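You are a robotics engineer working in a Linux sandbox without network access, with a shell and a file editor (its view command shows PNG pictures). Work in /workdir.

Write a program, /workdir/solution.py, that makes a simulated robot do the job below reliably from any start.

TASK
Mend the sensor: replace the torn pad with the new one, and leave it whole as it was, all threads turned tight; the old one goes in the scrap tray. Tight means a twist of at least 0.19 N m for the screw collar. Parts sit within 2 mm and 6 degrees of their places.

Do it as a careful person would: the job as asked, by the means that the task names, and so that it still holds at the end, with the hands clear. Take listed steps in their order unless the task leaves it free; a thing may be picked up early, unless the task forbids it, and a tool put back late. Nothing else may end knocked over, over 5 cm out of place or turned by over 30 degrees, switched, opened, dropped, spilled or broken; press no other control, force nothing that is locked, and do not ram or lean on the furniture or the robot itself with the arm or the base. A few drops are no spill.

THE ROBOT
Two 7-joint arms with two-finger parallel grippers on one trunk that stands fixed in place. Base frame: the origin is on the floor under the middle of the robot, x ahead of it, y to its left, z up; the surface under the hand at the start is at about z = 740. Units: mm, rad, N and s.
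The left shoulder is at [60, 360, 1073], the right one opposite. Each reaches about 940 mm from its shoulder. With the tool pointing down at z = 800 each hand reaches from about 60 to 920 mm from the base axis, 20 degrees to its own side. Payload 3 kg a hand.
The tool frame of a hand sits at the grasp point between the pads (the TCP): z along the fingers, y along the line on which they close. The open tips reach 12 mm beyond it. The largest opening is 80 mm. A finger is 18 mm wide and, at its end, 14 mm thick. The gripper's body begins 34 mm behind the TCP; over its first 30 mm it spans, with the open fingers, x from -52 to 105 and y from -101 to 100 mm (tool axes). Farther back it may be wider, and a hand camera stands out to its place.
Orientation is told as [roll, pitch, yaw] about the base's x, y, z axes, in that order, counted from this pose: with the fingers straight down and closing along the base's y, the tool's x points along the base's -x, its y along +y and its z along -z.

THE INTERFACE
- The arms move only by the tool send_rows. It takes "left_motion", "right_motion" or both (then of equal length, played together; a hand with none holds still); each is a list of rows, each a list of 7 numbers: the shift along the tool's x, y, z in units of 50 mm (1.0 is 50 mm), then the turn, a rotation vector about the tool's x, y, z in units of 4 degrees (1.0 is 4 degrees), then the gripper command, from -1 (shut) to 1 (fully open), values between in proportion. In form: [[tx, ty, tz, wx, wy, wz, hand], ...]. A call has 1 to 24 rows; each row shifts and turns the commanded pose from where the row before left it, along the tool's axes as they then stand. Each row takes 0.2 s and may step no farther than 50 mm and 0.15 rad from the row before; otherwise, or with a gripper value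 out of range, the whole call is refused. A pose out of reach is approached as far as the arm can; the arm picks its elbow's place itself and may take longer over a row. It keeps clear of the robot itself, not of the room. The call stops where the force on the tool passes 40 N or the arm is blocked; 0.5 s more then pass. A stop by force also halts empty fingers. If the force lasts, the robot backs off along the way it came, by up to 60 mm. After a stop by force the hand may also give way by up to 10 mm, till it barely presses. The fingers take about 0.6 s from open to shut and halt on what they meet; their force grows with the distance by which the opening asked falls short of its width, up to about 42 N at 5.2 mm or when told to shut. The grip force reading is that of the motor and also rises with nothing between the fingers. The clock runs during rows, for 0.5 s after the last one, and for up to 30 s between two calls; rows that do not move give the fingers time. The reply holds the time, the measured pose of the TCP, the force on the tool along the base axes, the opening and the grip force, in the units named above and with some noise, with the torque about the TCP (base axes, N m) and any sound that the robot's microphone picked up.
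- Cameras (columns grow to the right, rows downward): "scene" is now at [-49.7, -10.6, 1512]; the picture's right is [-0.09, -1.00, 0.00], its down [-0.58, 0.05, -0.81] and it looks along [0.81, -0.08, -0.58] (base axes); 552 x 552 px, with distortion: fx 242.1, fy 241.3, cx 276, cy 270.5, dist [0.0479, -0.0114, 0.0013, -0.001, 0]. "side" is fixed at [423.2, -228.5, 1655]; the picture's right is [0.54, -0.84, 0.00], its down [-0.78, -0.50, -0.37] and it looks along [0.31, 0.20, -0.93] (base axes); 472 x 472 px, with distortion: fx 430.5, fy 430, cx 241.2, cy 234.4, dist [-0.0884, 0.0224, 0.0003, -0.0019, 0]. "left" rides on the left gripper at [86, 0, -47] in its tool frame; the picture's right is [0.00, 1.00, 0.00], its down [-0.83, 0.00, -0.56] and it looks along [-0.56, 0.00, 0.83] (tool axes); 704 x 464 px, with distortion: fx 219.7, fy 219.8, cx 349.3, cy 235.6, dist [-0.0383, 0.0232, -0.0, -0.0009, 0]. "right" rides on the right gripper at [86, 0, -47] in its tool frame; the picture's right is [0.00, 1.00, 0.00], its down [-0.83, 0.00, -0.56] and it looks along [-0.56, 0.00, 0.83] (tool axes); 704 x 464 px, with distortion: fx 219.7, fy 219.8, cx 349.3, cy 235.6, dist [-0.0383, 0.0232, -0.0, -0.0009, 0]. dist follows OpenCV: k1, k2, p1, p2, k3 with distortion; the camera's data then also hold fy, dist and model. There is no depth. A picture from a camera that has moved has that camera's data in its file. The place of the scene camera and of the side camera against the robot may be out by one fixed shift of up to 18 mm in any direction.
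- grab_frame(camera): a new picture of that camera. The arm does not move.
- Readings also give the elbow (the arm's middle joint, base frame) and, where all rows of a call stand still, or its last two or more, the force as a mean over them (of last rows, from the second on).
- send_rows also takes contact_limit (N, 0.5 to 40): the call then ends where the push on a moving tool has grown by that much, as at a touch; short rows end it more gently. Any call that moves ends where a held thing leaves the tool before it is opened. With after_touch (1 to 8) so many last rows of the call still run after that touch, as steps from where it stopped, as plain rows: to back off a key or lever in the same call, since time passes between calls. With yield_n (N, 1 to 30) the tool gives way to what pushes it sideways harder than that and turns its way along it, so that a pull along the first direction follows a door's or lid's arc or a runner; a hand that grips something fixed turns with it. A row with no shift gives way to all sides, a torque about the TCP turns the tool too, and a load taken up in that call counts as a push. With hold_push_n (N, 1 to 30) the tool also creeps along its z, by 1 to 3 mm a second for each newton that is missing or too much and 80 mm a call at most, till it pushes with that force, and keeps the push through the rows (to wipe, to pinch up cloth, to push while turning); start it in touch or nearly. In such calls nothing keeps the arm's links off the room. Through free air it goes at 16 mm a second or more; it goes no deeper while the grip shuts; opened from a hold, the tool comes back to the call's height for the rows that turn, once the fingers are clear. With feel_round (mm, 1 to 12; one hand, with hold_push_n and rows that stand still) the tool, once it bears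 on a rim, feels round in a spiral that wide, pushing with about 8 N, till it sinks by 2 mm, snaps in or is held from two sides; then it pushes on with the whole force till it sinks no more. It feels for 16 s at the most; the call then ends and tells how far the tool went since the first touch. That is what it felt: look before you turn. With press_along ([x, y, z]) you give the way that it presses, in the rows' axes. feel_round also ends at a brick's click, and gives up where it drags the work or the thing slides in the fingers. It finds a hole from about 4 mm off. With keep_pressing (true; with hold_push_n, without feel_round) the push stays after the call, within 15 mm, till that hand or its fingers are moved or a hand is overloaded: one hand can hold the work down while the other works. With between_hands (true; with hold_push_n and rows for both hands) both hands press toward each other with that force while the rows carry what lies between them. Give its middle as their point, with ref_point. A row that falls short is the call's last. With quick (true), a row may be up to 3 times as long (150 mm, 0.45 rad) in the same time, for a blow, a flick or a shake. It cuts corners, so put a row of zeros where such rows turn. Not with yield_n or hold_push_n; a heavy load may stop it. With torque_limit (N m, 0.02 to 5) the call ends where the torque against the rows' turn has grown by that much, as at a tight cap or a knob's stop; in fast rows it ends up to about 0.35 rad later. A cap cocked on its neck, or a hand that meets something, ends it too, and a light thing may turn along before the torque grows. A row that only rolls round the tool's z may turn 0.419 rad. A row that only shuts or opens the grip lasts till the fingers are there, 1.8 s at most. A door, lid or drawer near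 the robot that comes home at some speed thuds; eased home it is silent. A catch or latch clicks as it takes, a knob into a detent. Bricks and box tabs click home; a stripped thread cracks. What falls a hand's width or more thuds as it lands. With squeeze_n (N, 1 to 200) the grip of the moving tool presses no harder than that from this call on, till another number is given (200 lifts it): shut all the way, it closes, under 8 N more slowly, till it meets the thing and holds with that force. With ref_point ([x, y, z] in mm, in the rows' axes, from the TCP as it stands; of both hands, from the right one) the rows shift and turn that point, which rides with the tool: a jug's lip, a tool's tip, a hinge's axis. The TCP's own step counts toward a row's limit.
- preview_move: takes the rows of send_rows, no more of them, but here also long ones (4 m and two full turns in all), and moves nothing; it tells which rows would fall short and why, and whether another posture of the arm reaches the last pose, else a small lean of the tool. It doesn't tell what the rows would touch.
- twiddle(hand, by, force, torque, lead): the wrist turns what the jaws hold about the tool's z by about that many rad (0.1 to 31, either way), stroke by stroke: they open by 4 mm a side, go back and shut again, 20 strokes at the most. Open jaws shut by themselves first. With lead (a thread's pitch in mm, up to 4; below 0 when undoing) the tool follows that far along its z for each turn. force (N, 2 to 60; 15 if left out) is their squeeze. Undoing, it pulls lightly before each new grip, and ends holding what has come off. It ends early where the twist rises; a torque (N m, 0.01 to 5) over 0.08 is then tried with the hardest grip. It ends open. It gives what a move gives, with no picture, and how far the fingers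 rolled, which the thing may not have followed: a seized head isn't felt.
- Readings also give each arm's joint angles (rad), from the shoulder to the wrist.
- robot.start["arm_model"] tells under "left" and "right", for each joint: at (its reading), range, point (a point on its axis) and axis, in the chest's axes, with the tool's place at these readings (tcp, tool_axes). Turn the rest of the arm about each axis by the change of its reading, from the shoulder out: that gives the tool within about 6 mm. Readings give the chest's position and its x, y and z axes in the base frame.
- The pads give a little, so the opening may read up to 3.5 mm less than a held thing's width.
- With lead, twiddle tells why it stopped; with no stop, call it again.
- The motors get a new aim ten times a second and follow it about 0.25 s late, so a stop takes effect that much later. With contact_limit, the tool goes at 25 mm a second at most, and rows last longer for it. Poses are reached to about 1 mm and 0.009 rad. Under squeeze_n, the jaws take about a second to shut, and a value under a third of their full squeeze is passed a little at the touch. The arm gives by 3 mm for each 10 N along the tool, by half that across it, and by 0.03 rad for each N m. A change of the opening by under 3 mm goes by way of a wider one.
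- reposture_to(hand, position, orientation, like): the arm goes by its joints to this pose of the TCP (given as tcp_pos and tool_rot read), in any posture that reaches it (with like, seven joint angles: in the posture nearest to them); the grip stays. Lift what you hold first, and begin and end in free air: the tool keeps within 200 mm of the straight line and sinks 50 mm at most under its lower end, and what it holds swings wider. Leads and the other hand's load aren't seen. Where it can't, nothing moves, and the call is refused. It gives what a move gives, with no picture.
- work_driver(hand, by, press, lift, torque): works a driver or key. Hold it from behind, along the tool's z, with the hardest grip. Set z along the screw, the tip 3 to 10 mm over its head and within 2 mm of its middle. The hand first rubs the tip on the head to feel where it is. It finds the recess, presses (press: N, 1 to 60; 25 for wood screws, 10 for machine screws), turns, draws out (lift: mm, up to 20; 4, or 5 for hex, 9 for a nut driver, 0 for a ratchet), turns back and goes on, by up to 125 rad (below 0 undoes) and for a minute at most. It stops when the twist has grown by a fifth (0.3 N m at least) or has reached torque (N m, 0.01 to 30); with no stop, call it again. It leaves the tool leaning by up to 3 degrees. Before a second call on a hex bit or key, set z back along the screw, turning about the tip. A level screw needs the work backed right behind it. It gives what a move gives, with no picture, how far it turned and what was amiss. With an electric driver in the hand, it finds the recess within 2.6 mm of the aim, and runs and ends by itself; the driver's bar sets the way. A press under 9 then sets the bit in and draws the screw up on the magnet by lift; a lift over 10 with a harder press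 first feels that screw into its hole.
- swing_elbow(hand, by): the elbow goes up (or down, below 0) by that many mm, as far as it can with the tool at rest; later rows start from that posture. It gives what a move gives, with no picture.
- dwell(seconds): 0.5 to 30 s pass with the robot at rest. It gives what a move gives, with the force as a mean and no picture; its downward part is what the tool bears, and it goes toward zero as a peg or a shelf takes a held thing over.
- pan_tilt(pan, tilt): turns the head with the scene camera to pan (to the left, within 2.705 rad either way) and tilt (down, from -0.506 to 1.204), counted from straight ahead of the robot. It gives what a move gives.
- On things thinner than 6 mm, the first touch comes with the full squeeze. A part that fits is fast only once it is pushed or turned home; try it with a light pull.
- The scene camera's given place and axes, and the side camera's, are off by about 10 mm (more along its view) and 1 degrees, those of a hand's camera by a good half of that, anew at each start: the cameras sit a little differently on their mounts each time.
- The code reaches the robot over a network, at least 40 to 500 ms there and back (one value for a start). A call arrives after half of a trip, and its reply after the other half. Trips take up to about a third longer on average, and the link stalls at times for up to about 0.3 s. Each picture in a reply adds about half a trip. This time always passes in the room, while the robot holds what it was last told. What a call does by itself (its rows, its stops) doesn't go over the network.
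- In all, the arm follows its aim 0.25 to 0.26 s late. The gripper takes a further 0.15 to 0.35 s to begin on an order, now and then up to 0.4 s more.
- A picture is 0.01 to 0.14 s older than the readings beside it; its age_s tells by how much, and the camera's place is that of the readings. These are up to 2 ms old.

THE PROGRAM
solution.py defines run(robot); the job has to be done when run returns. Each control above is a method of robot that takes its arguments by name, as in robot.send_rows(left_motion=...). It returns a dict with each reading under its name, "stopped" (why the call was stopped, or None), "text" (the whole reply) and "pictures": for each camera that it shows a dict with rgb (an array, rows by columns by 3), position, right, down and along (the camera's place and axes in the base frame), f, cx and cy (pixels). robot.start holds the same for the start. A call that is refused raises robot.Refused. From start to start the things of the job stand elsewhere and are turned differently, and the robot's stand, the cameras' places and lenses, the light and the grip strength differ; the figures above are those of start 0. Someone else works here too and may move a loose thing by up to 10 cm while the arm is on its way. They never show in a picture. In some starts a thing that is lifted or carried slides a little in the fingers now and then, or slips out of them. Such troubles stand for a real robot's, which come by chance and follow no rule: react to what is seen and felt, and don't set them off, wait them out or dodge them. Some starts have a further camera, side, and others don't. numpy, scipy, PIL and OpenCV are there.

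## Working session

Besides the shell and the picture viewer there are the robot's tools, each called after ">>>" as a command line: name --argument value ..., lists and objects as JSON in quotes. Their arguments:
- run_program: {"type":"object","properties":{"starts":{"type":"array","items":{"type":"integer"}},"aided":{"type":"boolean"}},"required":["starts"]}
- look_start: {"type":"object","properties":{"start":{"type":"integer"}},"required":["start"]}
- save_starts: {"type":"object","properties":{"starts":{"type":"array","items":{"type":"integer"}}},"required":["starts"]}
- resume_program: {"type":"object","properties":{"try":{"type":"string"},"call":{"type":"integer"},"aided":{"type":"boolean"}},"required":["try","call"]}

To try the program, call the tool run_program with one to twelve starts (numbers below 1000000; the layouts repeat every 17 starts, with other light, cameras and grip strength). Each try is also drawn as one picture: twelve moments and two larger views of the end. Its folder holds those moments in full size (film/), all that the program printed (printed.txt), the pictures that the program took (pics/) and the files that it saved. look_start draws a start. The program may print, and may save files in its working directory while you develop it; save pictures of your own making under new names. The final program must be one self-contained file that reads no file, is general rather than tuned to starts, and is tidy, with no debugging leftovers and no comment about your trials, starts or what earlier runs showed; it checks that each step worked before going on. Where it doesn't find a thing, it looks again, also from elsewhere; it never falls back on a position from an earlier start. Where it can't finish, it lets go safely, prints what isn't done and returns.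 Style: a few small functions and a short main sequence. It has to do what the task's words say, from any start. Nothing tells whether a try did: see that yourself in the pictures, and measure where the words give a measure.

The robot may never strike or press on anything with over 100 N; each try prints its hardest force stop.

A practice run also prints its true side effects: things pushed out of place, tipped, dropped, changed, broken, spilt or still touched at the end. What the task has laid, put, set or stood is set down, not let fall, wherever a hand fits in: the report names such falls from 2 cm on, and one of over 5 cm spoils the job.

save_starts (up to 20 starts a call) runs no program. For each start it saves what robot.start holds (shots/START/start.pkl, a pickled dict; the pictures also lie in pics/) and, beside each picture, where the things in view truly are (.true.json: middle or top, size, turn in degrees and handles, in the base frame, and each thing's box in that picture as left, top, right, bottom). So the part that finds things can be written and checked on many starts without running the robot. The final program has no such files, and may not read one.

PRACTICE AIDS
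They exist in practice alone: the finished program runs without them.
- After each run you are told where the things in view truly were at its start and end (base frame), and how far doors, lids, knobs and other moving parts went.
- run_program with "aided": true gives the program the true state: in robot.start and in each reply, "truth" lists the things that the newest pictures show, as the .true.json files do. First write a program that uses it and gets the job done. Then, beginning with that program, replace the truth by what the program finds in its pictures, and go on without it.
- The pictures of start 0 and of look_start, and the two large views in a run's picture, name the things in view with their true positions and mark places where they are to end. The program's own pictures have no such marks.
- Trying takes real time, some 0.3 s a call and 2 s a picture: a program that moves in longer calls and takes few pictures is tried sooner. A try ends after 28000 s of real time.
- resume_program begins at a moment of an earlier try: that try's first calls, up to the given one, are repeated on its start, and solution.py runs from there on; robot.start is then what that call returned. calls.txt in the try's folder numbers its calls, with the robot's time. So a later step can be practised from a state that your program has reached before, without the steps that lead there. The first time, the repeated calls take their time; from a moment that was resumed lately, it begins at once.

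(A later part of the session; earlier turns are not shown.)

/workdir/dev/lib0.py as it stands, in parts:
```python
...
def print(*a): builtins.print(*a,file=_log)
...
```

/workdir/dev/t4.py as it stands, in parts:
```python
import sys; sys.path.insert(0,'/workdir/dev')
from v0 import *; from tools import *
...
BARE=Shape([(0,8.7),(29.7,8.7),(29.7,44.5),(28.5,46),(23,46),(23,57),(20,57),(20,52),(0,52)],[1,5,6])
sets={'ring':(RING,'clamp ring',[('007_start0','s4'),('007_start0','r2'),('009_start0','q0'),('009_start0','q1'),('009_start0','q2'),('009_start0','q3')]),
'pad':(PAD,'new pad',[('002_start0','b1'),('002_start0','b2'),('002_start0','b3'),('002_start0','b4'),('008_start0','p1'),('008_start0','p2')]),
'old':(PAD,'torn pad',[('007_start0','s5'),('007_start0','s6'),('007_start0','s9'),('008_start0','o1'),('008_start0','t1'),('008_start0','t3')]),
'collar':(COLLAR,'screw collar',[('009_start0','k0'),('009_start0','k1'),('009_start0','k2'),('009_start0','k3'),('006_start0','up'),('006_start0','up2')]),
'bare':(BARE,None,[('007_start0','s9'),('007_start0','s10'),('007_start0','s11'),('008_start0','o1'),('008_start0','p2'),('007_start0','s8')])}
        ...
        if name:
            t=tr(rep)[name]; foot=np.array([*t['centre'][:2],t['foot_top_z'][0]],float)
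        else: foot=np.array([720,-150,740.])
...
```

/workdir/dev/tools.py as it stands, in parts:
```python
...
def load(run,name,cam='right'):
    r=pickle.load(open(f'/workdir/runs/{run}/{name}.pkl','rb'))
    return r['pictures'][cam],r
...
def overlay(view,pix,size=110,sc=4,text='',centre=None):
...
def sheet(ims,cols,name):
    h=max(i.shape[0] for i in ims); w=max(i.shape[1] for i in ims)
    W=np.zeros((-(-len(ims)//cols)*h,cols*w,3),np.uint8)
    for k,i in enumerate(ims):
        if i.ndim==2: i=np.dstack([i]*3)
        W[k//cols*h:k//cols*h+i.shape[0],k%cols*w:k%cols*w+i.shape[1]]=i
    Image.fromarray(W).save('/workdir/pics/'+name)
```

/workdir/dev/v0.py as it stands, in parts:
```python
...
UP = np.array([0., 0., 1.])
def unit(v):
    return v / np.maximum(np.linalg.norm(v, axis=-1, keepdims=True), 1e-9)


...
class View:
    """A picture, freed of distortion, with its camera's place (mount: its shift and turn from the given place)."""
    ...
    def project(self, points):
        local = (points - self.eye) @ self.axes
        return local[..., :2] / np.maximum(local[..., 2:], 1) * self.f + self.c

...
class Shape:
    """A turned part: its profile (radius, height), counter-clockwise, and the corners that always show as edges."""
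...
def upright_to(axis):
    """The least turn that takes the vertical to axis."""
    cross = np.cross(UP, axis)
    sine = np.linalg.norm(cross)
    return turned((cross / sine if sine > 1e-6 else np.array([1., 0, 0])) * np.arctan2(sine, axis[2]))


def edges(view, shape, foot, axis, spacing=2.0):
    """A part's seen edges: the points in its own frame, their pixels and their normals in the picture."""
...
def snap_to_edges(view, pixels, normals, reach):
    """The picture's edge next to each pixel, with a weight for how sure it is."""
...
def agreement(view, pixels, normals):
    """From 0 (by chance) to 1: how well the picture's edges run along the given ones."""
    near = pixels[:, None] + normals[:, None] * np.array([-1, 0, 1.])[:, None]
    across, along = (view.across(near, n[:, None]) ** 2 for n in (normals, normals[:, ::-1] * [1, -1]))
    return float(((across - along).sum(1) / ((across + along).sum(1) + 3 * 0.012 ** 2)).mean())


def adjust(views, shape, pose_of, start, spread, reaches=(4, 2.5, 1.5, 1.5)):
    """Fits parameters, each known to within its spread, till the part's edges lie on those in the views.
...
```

View /workdir/pics/fit_pad.png

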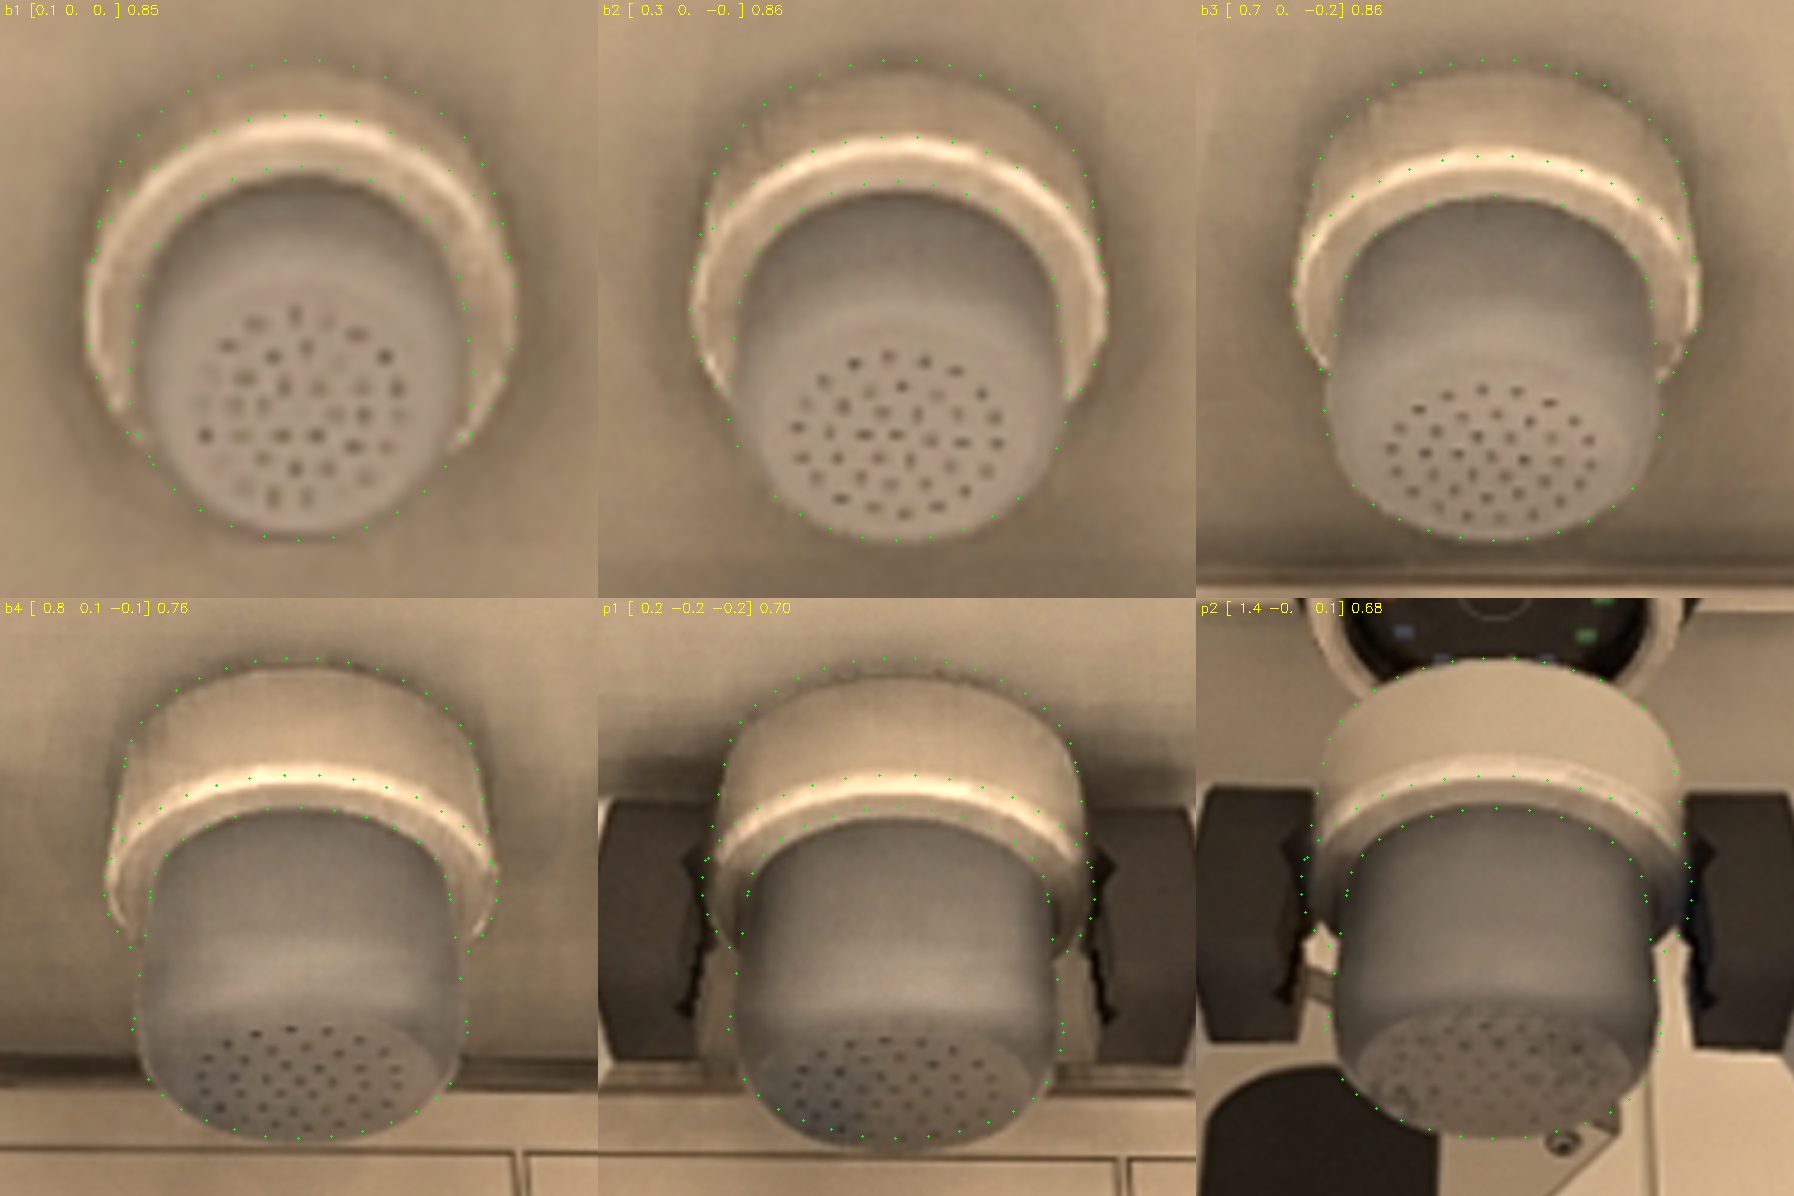

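View /workdir/pics/fit_ring.png

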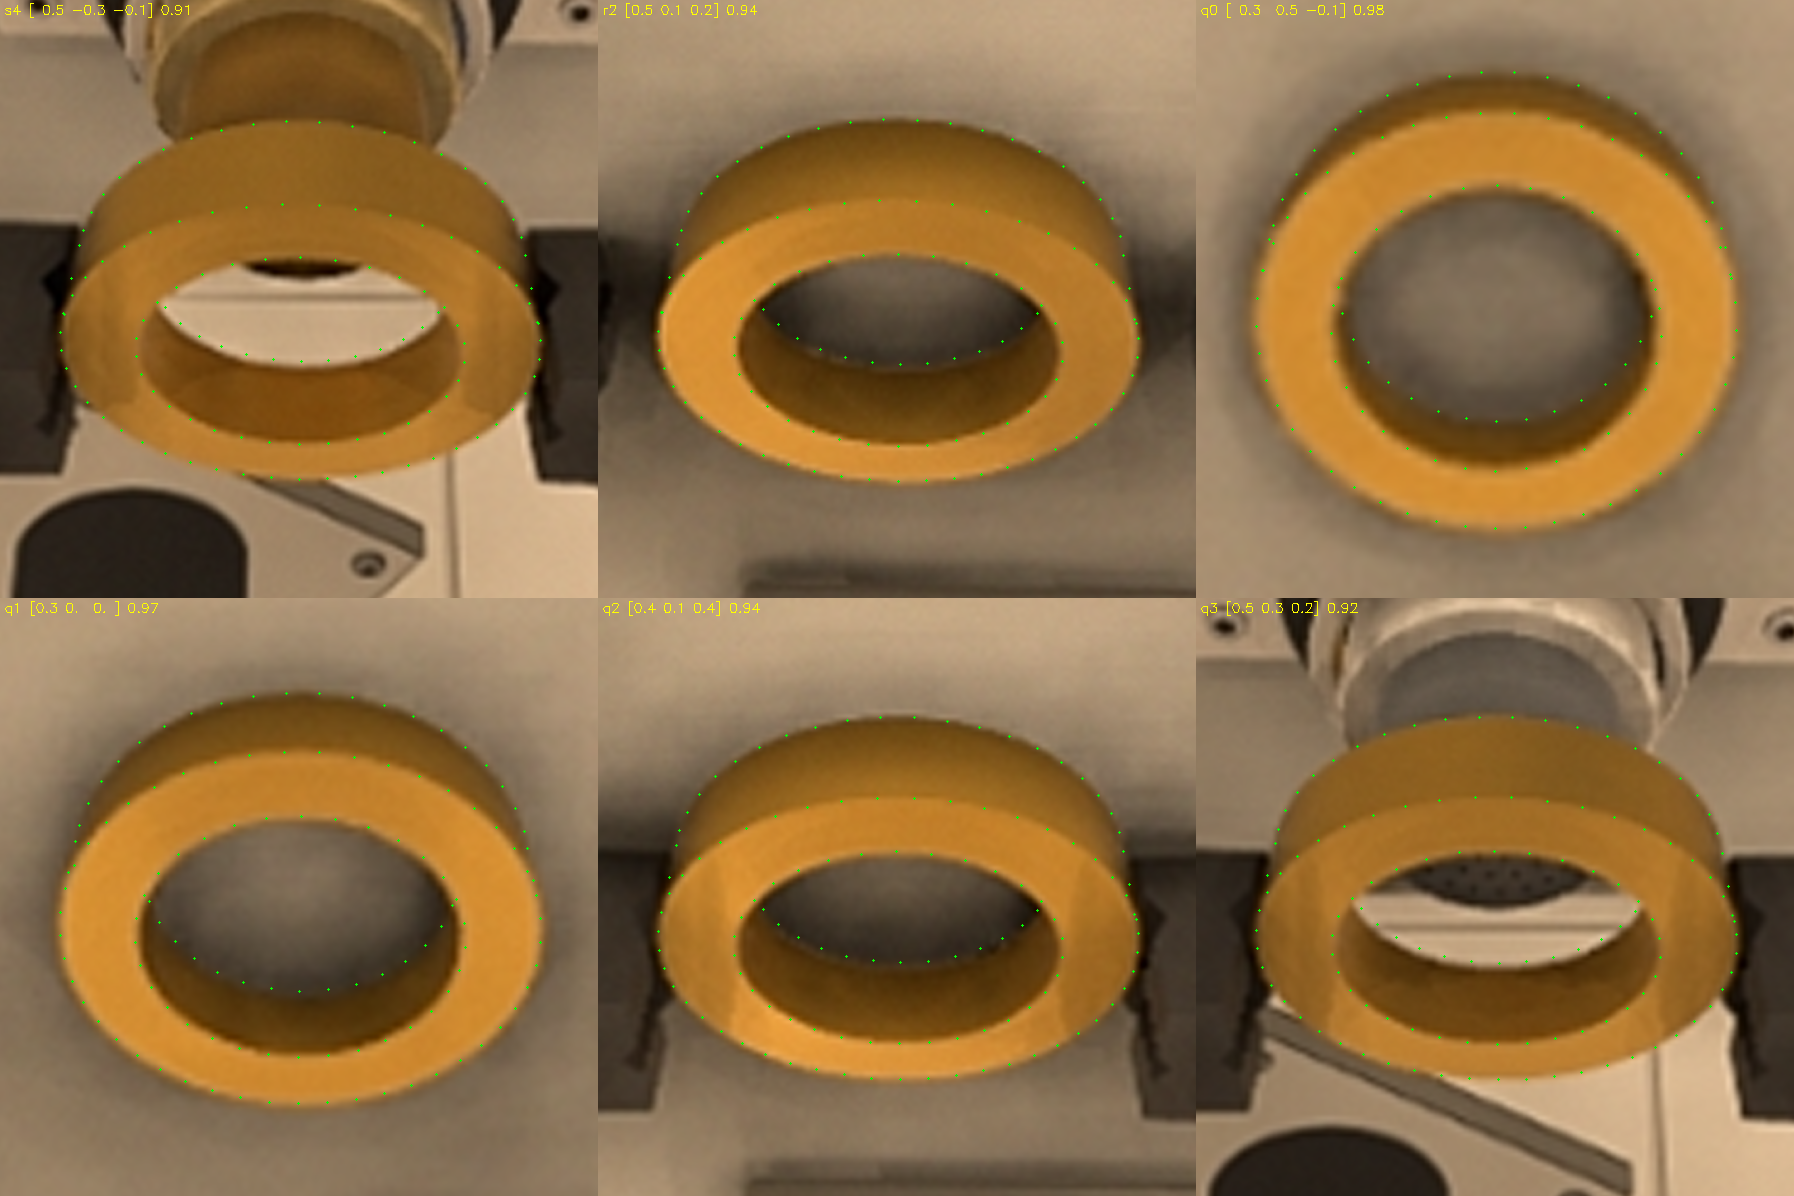

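View /workdir/pics/fit_collar.png

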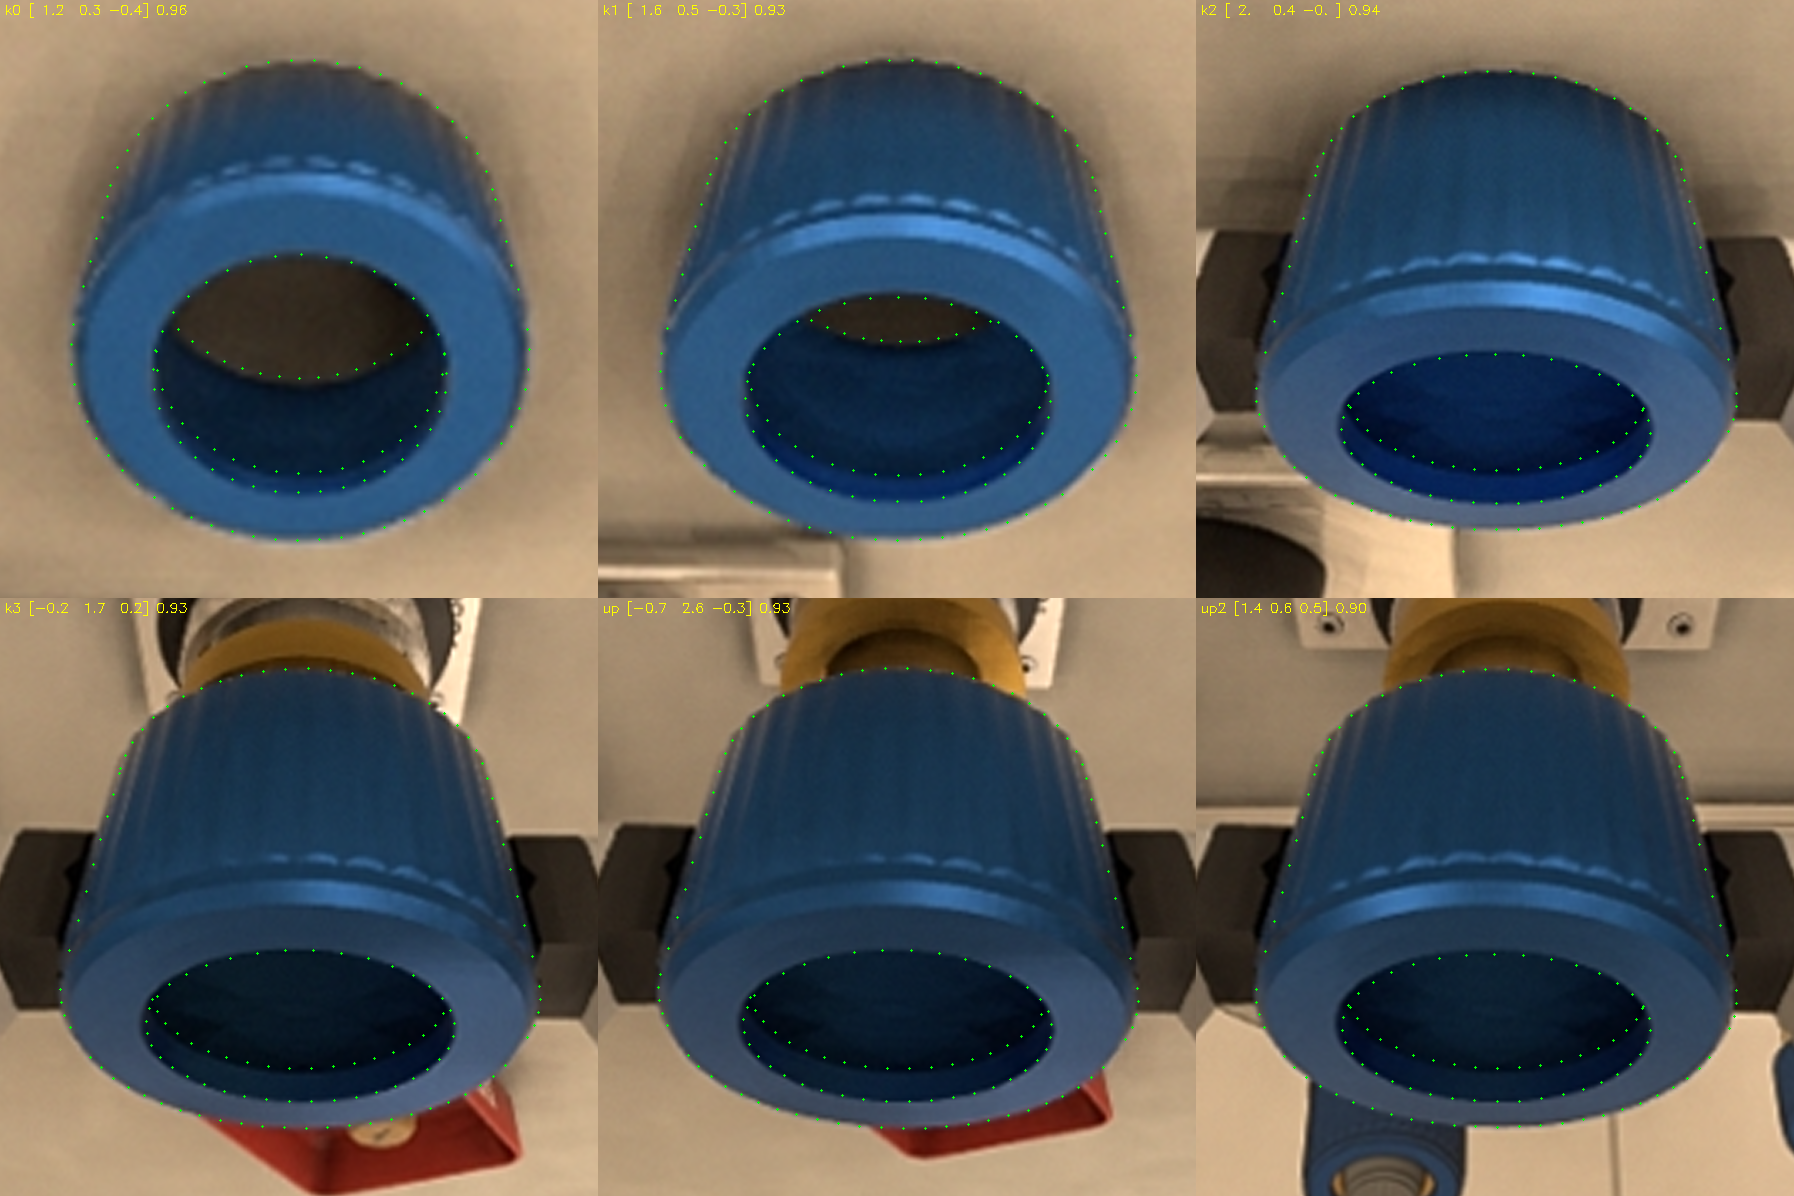

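View /workdir/pics/fit_old.png

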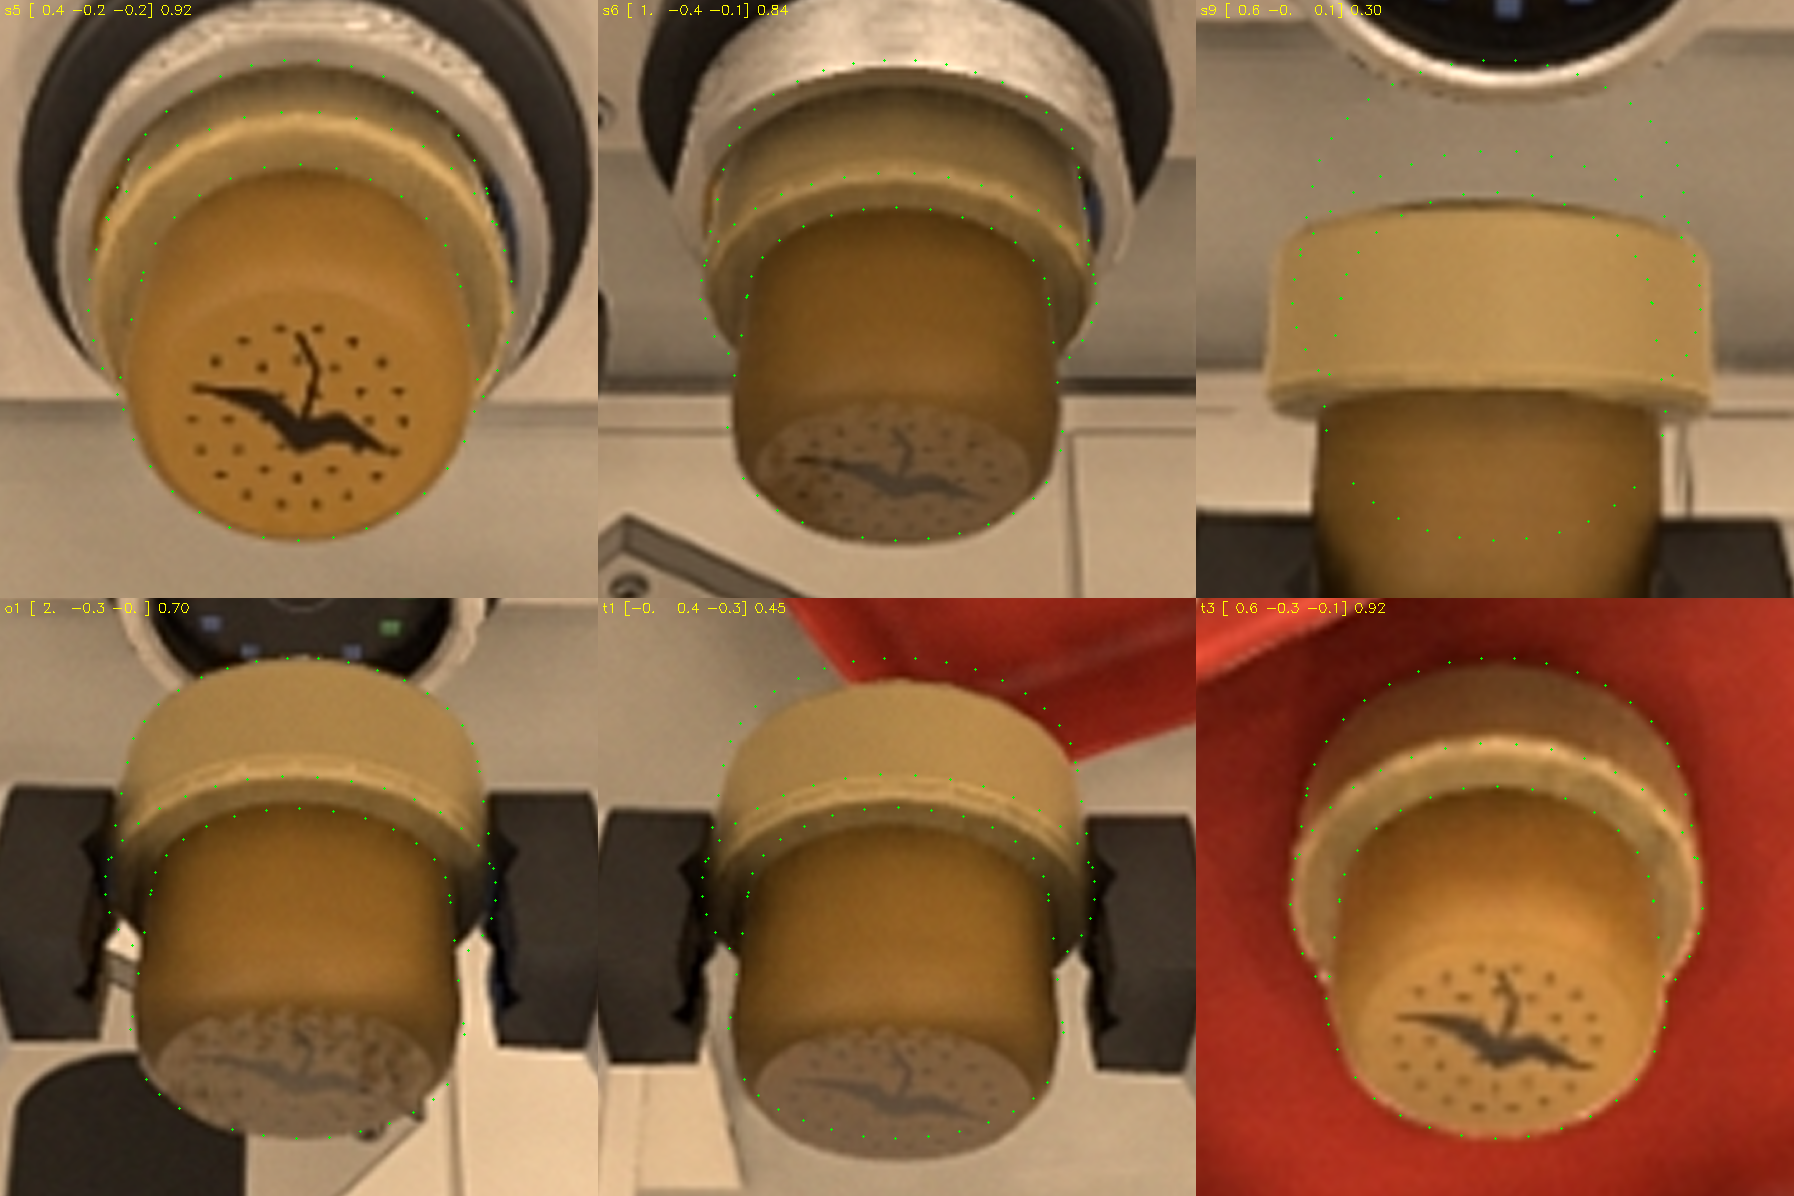

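View /workdir/pics/fit_bare.png

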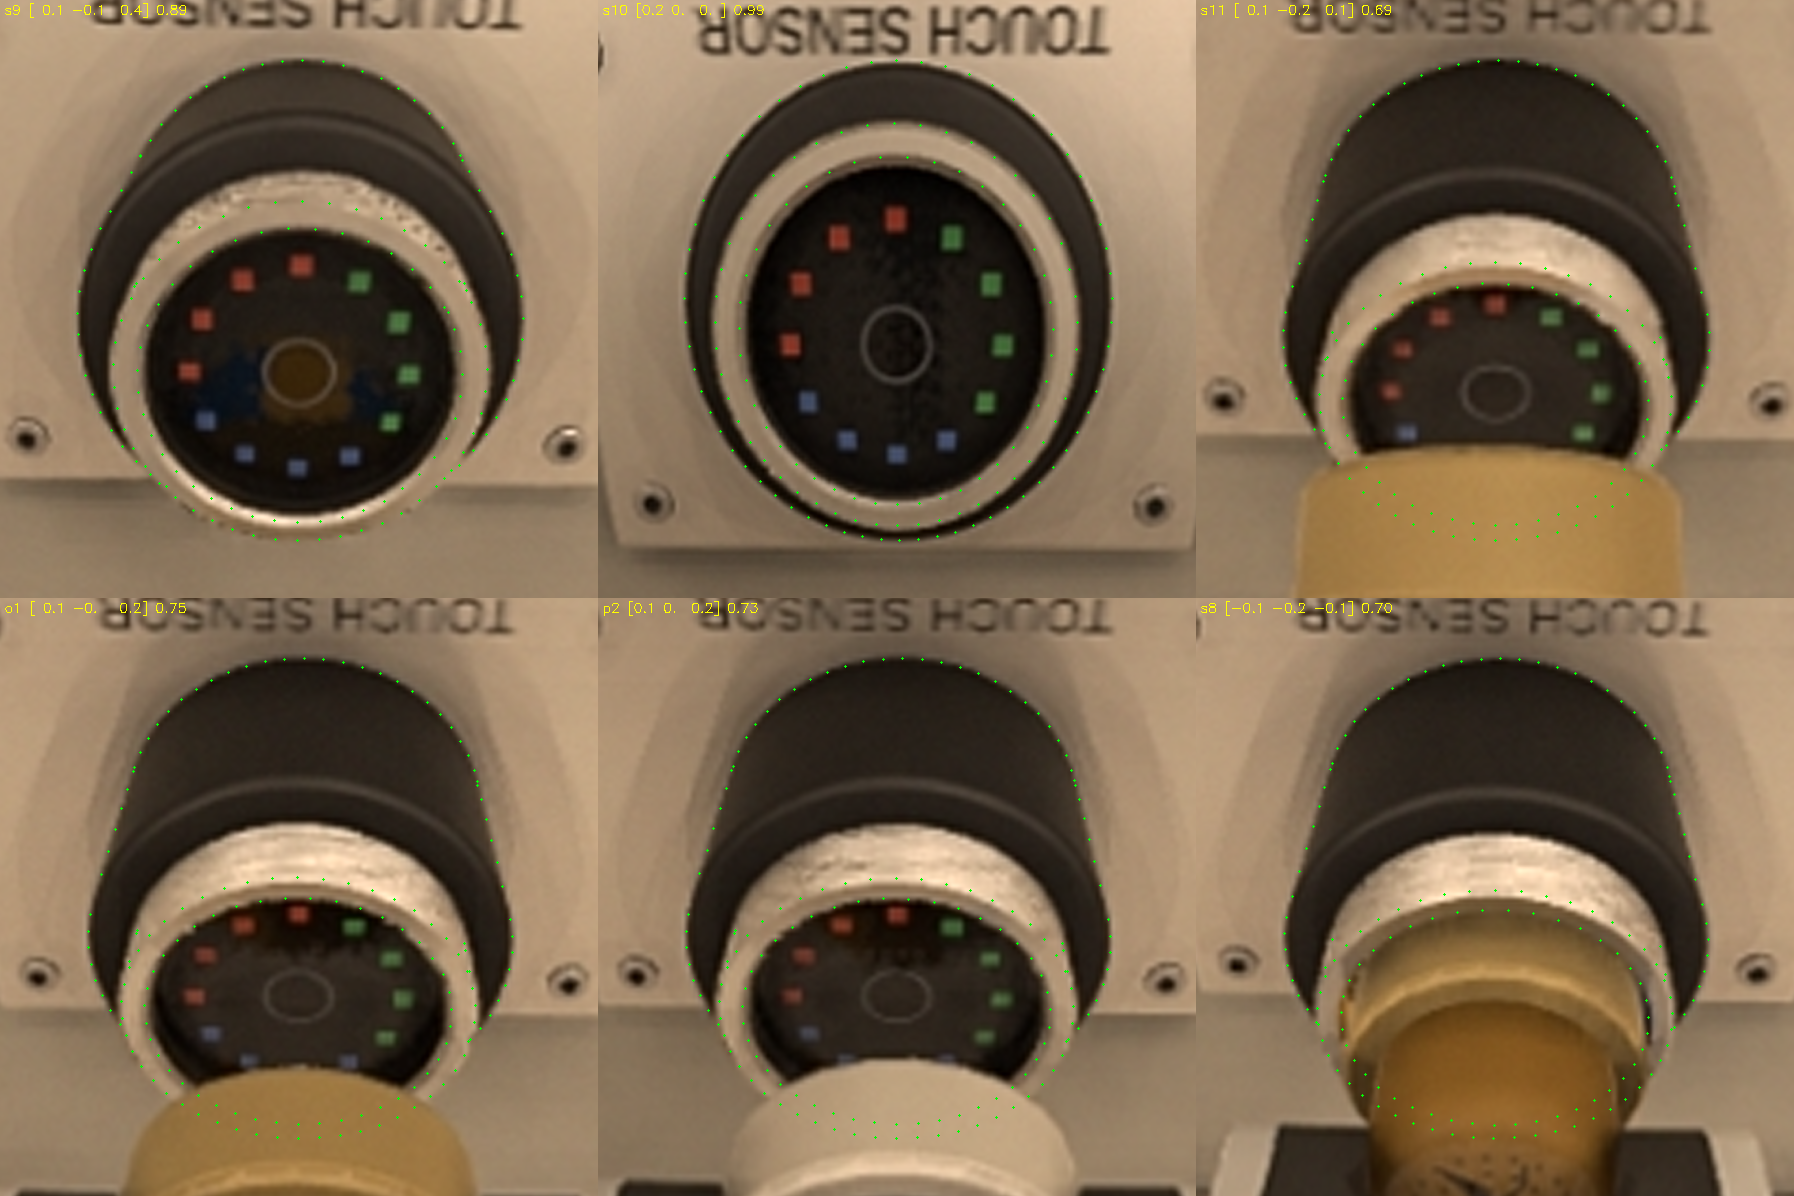

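```bash
cd /workdir && cat > dev/t5.py <<'E'
import sys; sys.path.insert(0,'/workdir/dev')
from t4 import *
def fitprofile(make,g0,gs,marked,name,L,tilt=False):
    g=np.array(g0,float); gs=np.array(gs,float)
    V=[];F=[]
    for run,n in L:
        p,rep=load(run,n); V.append(View(p,mount)); t=tr(rep)[name]; F.append(np.array([*t['centre'][:2],t['foot_top_z'][0]],float))
    F=np.array(F); D=np.zeros((len(V),5)); 
    sp=np.array([[.35,.35,.05 if f[2] in(740,744,792) else .35]+[.02 if f[2] not in(740,744,792) else .001]*2 for f in F])
    for it,reach in enumerate([3,3,2,2,1.5,1.5]):
        S=Shape(make(g),marked); P=S.profile
        rows=[];rhs=[];ws=[]
        dP=np.stack([(np.array(make(g+1e-3*e),float)-P)/1e-3 for e in np.eye(len(g))],-1) # corner,2,g
        for i,v in enumerate(V):
            foot=F[i]+D[i,:3]; ax=unit(np.array([*D[i,3:],1])); fr=upright_to(ax)
            pts,pix,nrm=edges(v,S,foot,ax,1.5); f,w=snap_to_edges(v,pix,nrm,reach)
            pr=lambda q,foot=foot,fr=fr:((v.project(q@fr.T+foot)-pix)*nrm).sum(1)
            rad=unit(pts*[1,1,0]); jr=pr(pts+rad*.01)*100; jz=pr(pts+UP*.01)*100
            r=np.hypot(pts[:,0],pts[:,1]); d=np.hypot(r[:,None]-P[:,0],pts[:,2:]-P[:,1]); k=d.argmin(1); corner=d.min(1)<1e-3
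            kk=np.where(corner,k,(abs(r[:,None]-P[:,0])+100*(P[:,1]>pts[:,2:])+1e-3*(pts[:,2:]-P[:,1])).argmin(1))
            J=np.zeros((len(pts),len(g)+5*len(V)))
            J[:,:len(g)]=jr[:,None]*dP[kk,0]+(jz*corner)[:,None]*dP[kk,1]
            for a in range(3): J[:,len(g)+5*i+a]=pr(pts,foot+np.eye(3)[a]*.01)*100
            for a in range(2): J[:,len(g)+5*i+3+a]=pr(pts,foot,upright_to(unit(np.array([*D[i,3:]+np.eye(2)[a]*1e-3,1]))))*1000
            e=((f-pix)*nrm).sum(1); rows.append(J); rhs.append(e); ws.append(w/(1+(2.5*e/reach)**2)**2*.3)
        J=np.vstack(rows); e=np.concatenate(rhs); w=np.concatenate(ws)
        s=np.r_[gs,sp.ravel()]; x=np.r_[g-g0,D.ravel()]
        dx=np.linalg.solve((J.T*w)@J+np.diag(1/s**2),(J.T*w)@e-x/s**2)
        g=g+dx[:len(g)]; D+=dx[len(g):].reshape(-1,5)
    print(name,np.round(g,2)); S=Shape(make(g),marked); ims=[]
    for i,v in enumerate(V):
        ax=unit(np.array([*D[i,3:],1])); foot=F[i]+D[i,:3]
        pts,pix,nrm=edges(v,S,foot,ax,3); sc=agreement(v,pix,nrm)
        free,sc2=adjust([v],S,lambda q:(q[:3],unit(np.r_[q[3:],1])),np.r_[F[i],0,0],[3,3,.1 if sp[i,2]<.1 else 3,sp[i,3]*5,sp[i,3]*5])
        print('  ',L[i][1],np.round(D[i,:3],2),np.round(np.degrees(D[i,3:]),1),round(sc,2),'| free',np.round(free[:3]-F[i],1),np.round(np.degrees(free[3:]),1),round(sc2,2))
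        size=np.ptp(pix,axis=0).max()*1.25
        ims.append(overlay(v,pix,size,450/size,L[i][1],centre=(pix.min(0)+pix.max(0))/2)[:448,:448])
    return ims
ims=fitprofile(lambda g:[(g[0],0),(g[1],0),(g[1],g[3]),(g[2],g[3])],[16,22.5,15.5,9],[1,1,1,1],[2,3],'clamp ring',sets['ring'][2])
ims=fitprofile(lambda g:[(g[0],0),(g[1],0),(g[1],g[2]),(g[1],g[3]),(g[4],g[5]),(g[6],g[5]),(g[6],g[5]-g[7]),(g[0],g[5]-g[7])],[24,28.6,2,31,26.6,33,18.2,4],[1,1,1,1,1,.2,1,1],[5],'screw collar',sets['collar'][2])
ims=fitprofile(lambda g:[(g[0],0),(g[1]-1,0),(g[1],g[2]),(g[1],g[3]),(g[4],g[5]),(g[6],g[5]),(g[6],g[5]-g[7]),(g[0],g[5]-g[7])],[24,28.6,2,31,26.6,33,18.2,4],[1,1,1,1,1,.2,1,1],[5],'screw collar',sets['collar'][2])
mk=lambda g:[(0,0),(g[0]-g[1],0),(g[0],g[1]),(g[0],g[2]-g[3]),(g[0]-g[3],g[2]),(g[4],g[2]),(g[4],g[5]-g[6]),(g[4]-.3*g[6],g[5]-.3*g[6]),(g[4]-g[6],g[5]),(0,g[5])]
ims=fitprofile(mk,[18.7,.8,14,.8,14.3,30,3],[1,.5,1,.5,1,.3,1],[3,5],'new pad',sets['pad'][2]+[('008_start0','p3')])
ims+=fitprofile(mk,[18.7,.8,14,.8,14.3,30,3],[1,.5,1,.5,1,.3,1],[3,5],'torn pad',[('007_start0','s5'),('008_start0','o1'),('008_start0','t1'),('008_start0','t2'),('008_start0','t3')])
sheet(ims,4,'fit_pad.png')
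E
python3 dev/t5.py
```

```text
[ 7.19999686e+02 -1.50000005e+02  9.24415031e-01 -1.69562581e+00
 -9.22079795e+00 -6.61532027e-04 -7.80867644e-03 -7.17188025e-03]
clamp ring [16.65 22.48 15.09  9.26]
   s4 [ 0.1  -0.26 -0.05] [ 0.1 -0. ] 0.9 | free [ 0.7 -0.3 -0.4] [-0.2  0.1] 0.9
   r2 [0.32 0.07 0.01] [-0. -0.] 0.96 | free [0.4 0.1 0. ] [-0.1 -0. ] 0.97
   q0 [-0.01  0.32 -0.  ] [0. 0.] 0.98 | free [-0.   0.5 -0. ] [ 0. -0.] 0.98
   q1 [ 0.07 -0.    0.  ] [-0. -0.] 0.97 | free [ 0.1  0.  -0. ] [-0. -0.] 0.97
   q2 [0.51 0.06 0.02] [-0.  0.] 0.96 | free [0.7 0.1 0. ] [-0.2  0. ] 0.96
   q3 [0.16 0.3  0.17] [0.2 0.5] 0.95 | free [0.3 0.3 0.1] [0.1 0.6] 0.93
screw collar [25.04 28.27  2.   30.81 26.41 33.54 18.25  4.95]
   k0 [0.42 0.28 0.01] [0. 0.] 0.94 | free [ 0.7  0.4 -0. ] [0. 0.] 0.95
   k1 [0.28 0.32 0.01] [0. 0.] 0.92 | free [ 0.5  0.4 -0. ] [-0.1  0. ] 0.93
   k2 [0.23 0.23 0.01] [0. 0.] 0.89 | free [ 0.4  0.3 -0. ] [-0.1 -0. ] 0.89
   k3 [-0.05  0.15  0.27] [0.3 0.2] 0.84 | free [-0.1  1.1 -0. ] [ 0.3 -0.1] 0.88
   up [-0.44  0.06  0.14] [0.2 0.4] 0.83 | free [-0.7  1.2 -0.2] [0.2 0.3] 0.87
   up2 [0.1  0.31 0.35] [-0.2 -0.3] 0.87 | free [0.2 0.5 0.3] [-0.3 -0.6] 0.85
screw collar [25.05 28.27  1.84 30.81 26.42 33.52 18.25  4.97]
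   k0 [0.41 0.28 0.01] [0. 0.] 0.94 | free [ 0.5  0.4 -0. ] [ 0.1 -0. ] 0.95
   k1 [0.24 0.33 0.01] [0. 0.] 0.92 | free [0.3 0.4 0. ] [-0. -0.] 0.93
   k2 [0.29 0.24 0.01] [0. 0.] 0.89 | free [ 0.5  0.3 -0. ] [-0.1 -0. ] 0.89
   k3 [-0.04  0.16  0.29] [0.3 0.2] 0.85 | free [-0.1  0.3  0.2] [0.3 0.2] 0.87
   up [-0.44  0.17  0.16] [-0.   0.7] 0.86 | free [-0.7  1.1 -0.2] [0.3 0.4] 0.88
   up2 [0.08 0.36 0.38] [-0.2 -0.3] 0.88 | free [-0.   0.5  0.4] [-0.2 -0.6] 0.86
new pad [18.88  1.48 14.55  1.02 14.37 30.06  2.93]
   b1 [0.03 0.   0.  ] [0. 0.] 0.87 | free [0. 0. 0.] [-0.  0.] 0.86
   b2 [0.16 0.04 0.  ] [0. 0.] 0.86 | free [ 0.3  0.1 -0. ] [-0. -0.] 0.87
   b3 [0.06 0.01 0.  ] [-0. -0.] 0.89 | free [0.1 0.  0. ] [-0.1 -0. ] 0.89
   b4 [-0.04  0.09 -0.  ] [-0.  0.] 0.82 | free [-0.   0.1  0. ] [-0.1 -0. ] 0.81
   p1 [ 0.21 -0.13  0.01] [ 0. -0.] 0.77 | free [ 0.3 -0.2  0. ] [-0. -0.] 0.76
   p2 [-0.02 -0.   -0.04] [-0.2  0. ] 0.67 | free [ 0.  0. -0.] [-0.4  0. ] 0.69
   p3 [0.07 0.08 0.06] [-0. -0.] 0.71 | free [ 0.3  0.2 -0.1] [-0.3 -0.4] 0.71
torn pad [18.85  1.26 14.08  0.81 14.17 30.09  2.69]
   s5 [ 0.14 -0.11 -0.  ] [ 0. -0.] 0.94 | free [ 0.2 -0.2 -0. ] [0. 0.] 0.93
   o1 [ 0.14 -0.15  0.15] [ 0.2 -0.4] 0.7 | free [ 0.6 -0.3  0.2] [-1. -0.] 0.68
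   t1 [0.07 0.11 0.1 ] [0.1 0.4] 0.65 | free [1.6 0.4 0.3] [-2.3 -0.2] 0.71
   t2 [-0.08  0.34 -0.  ] [-0.  0.] 0.85 | free [-0.1  0.4  0. ] [0. 0.] 0.85
   t3 [ 0.1  -0.18  0.  ] [ 0. -0.] 0.92 | free [ 0.1 -0.2  0. ] [-0.  0.] 0.93
```

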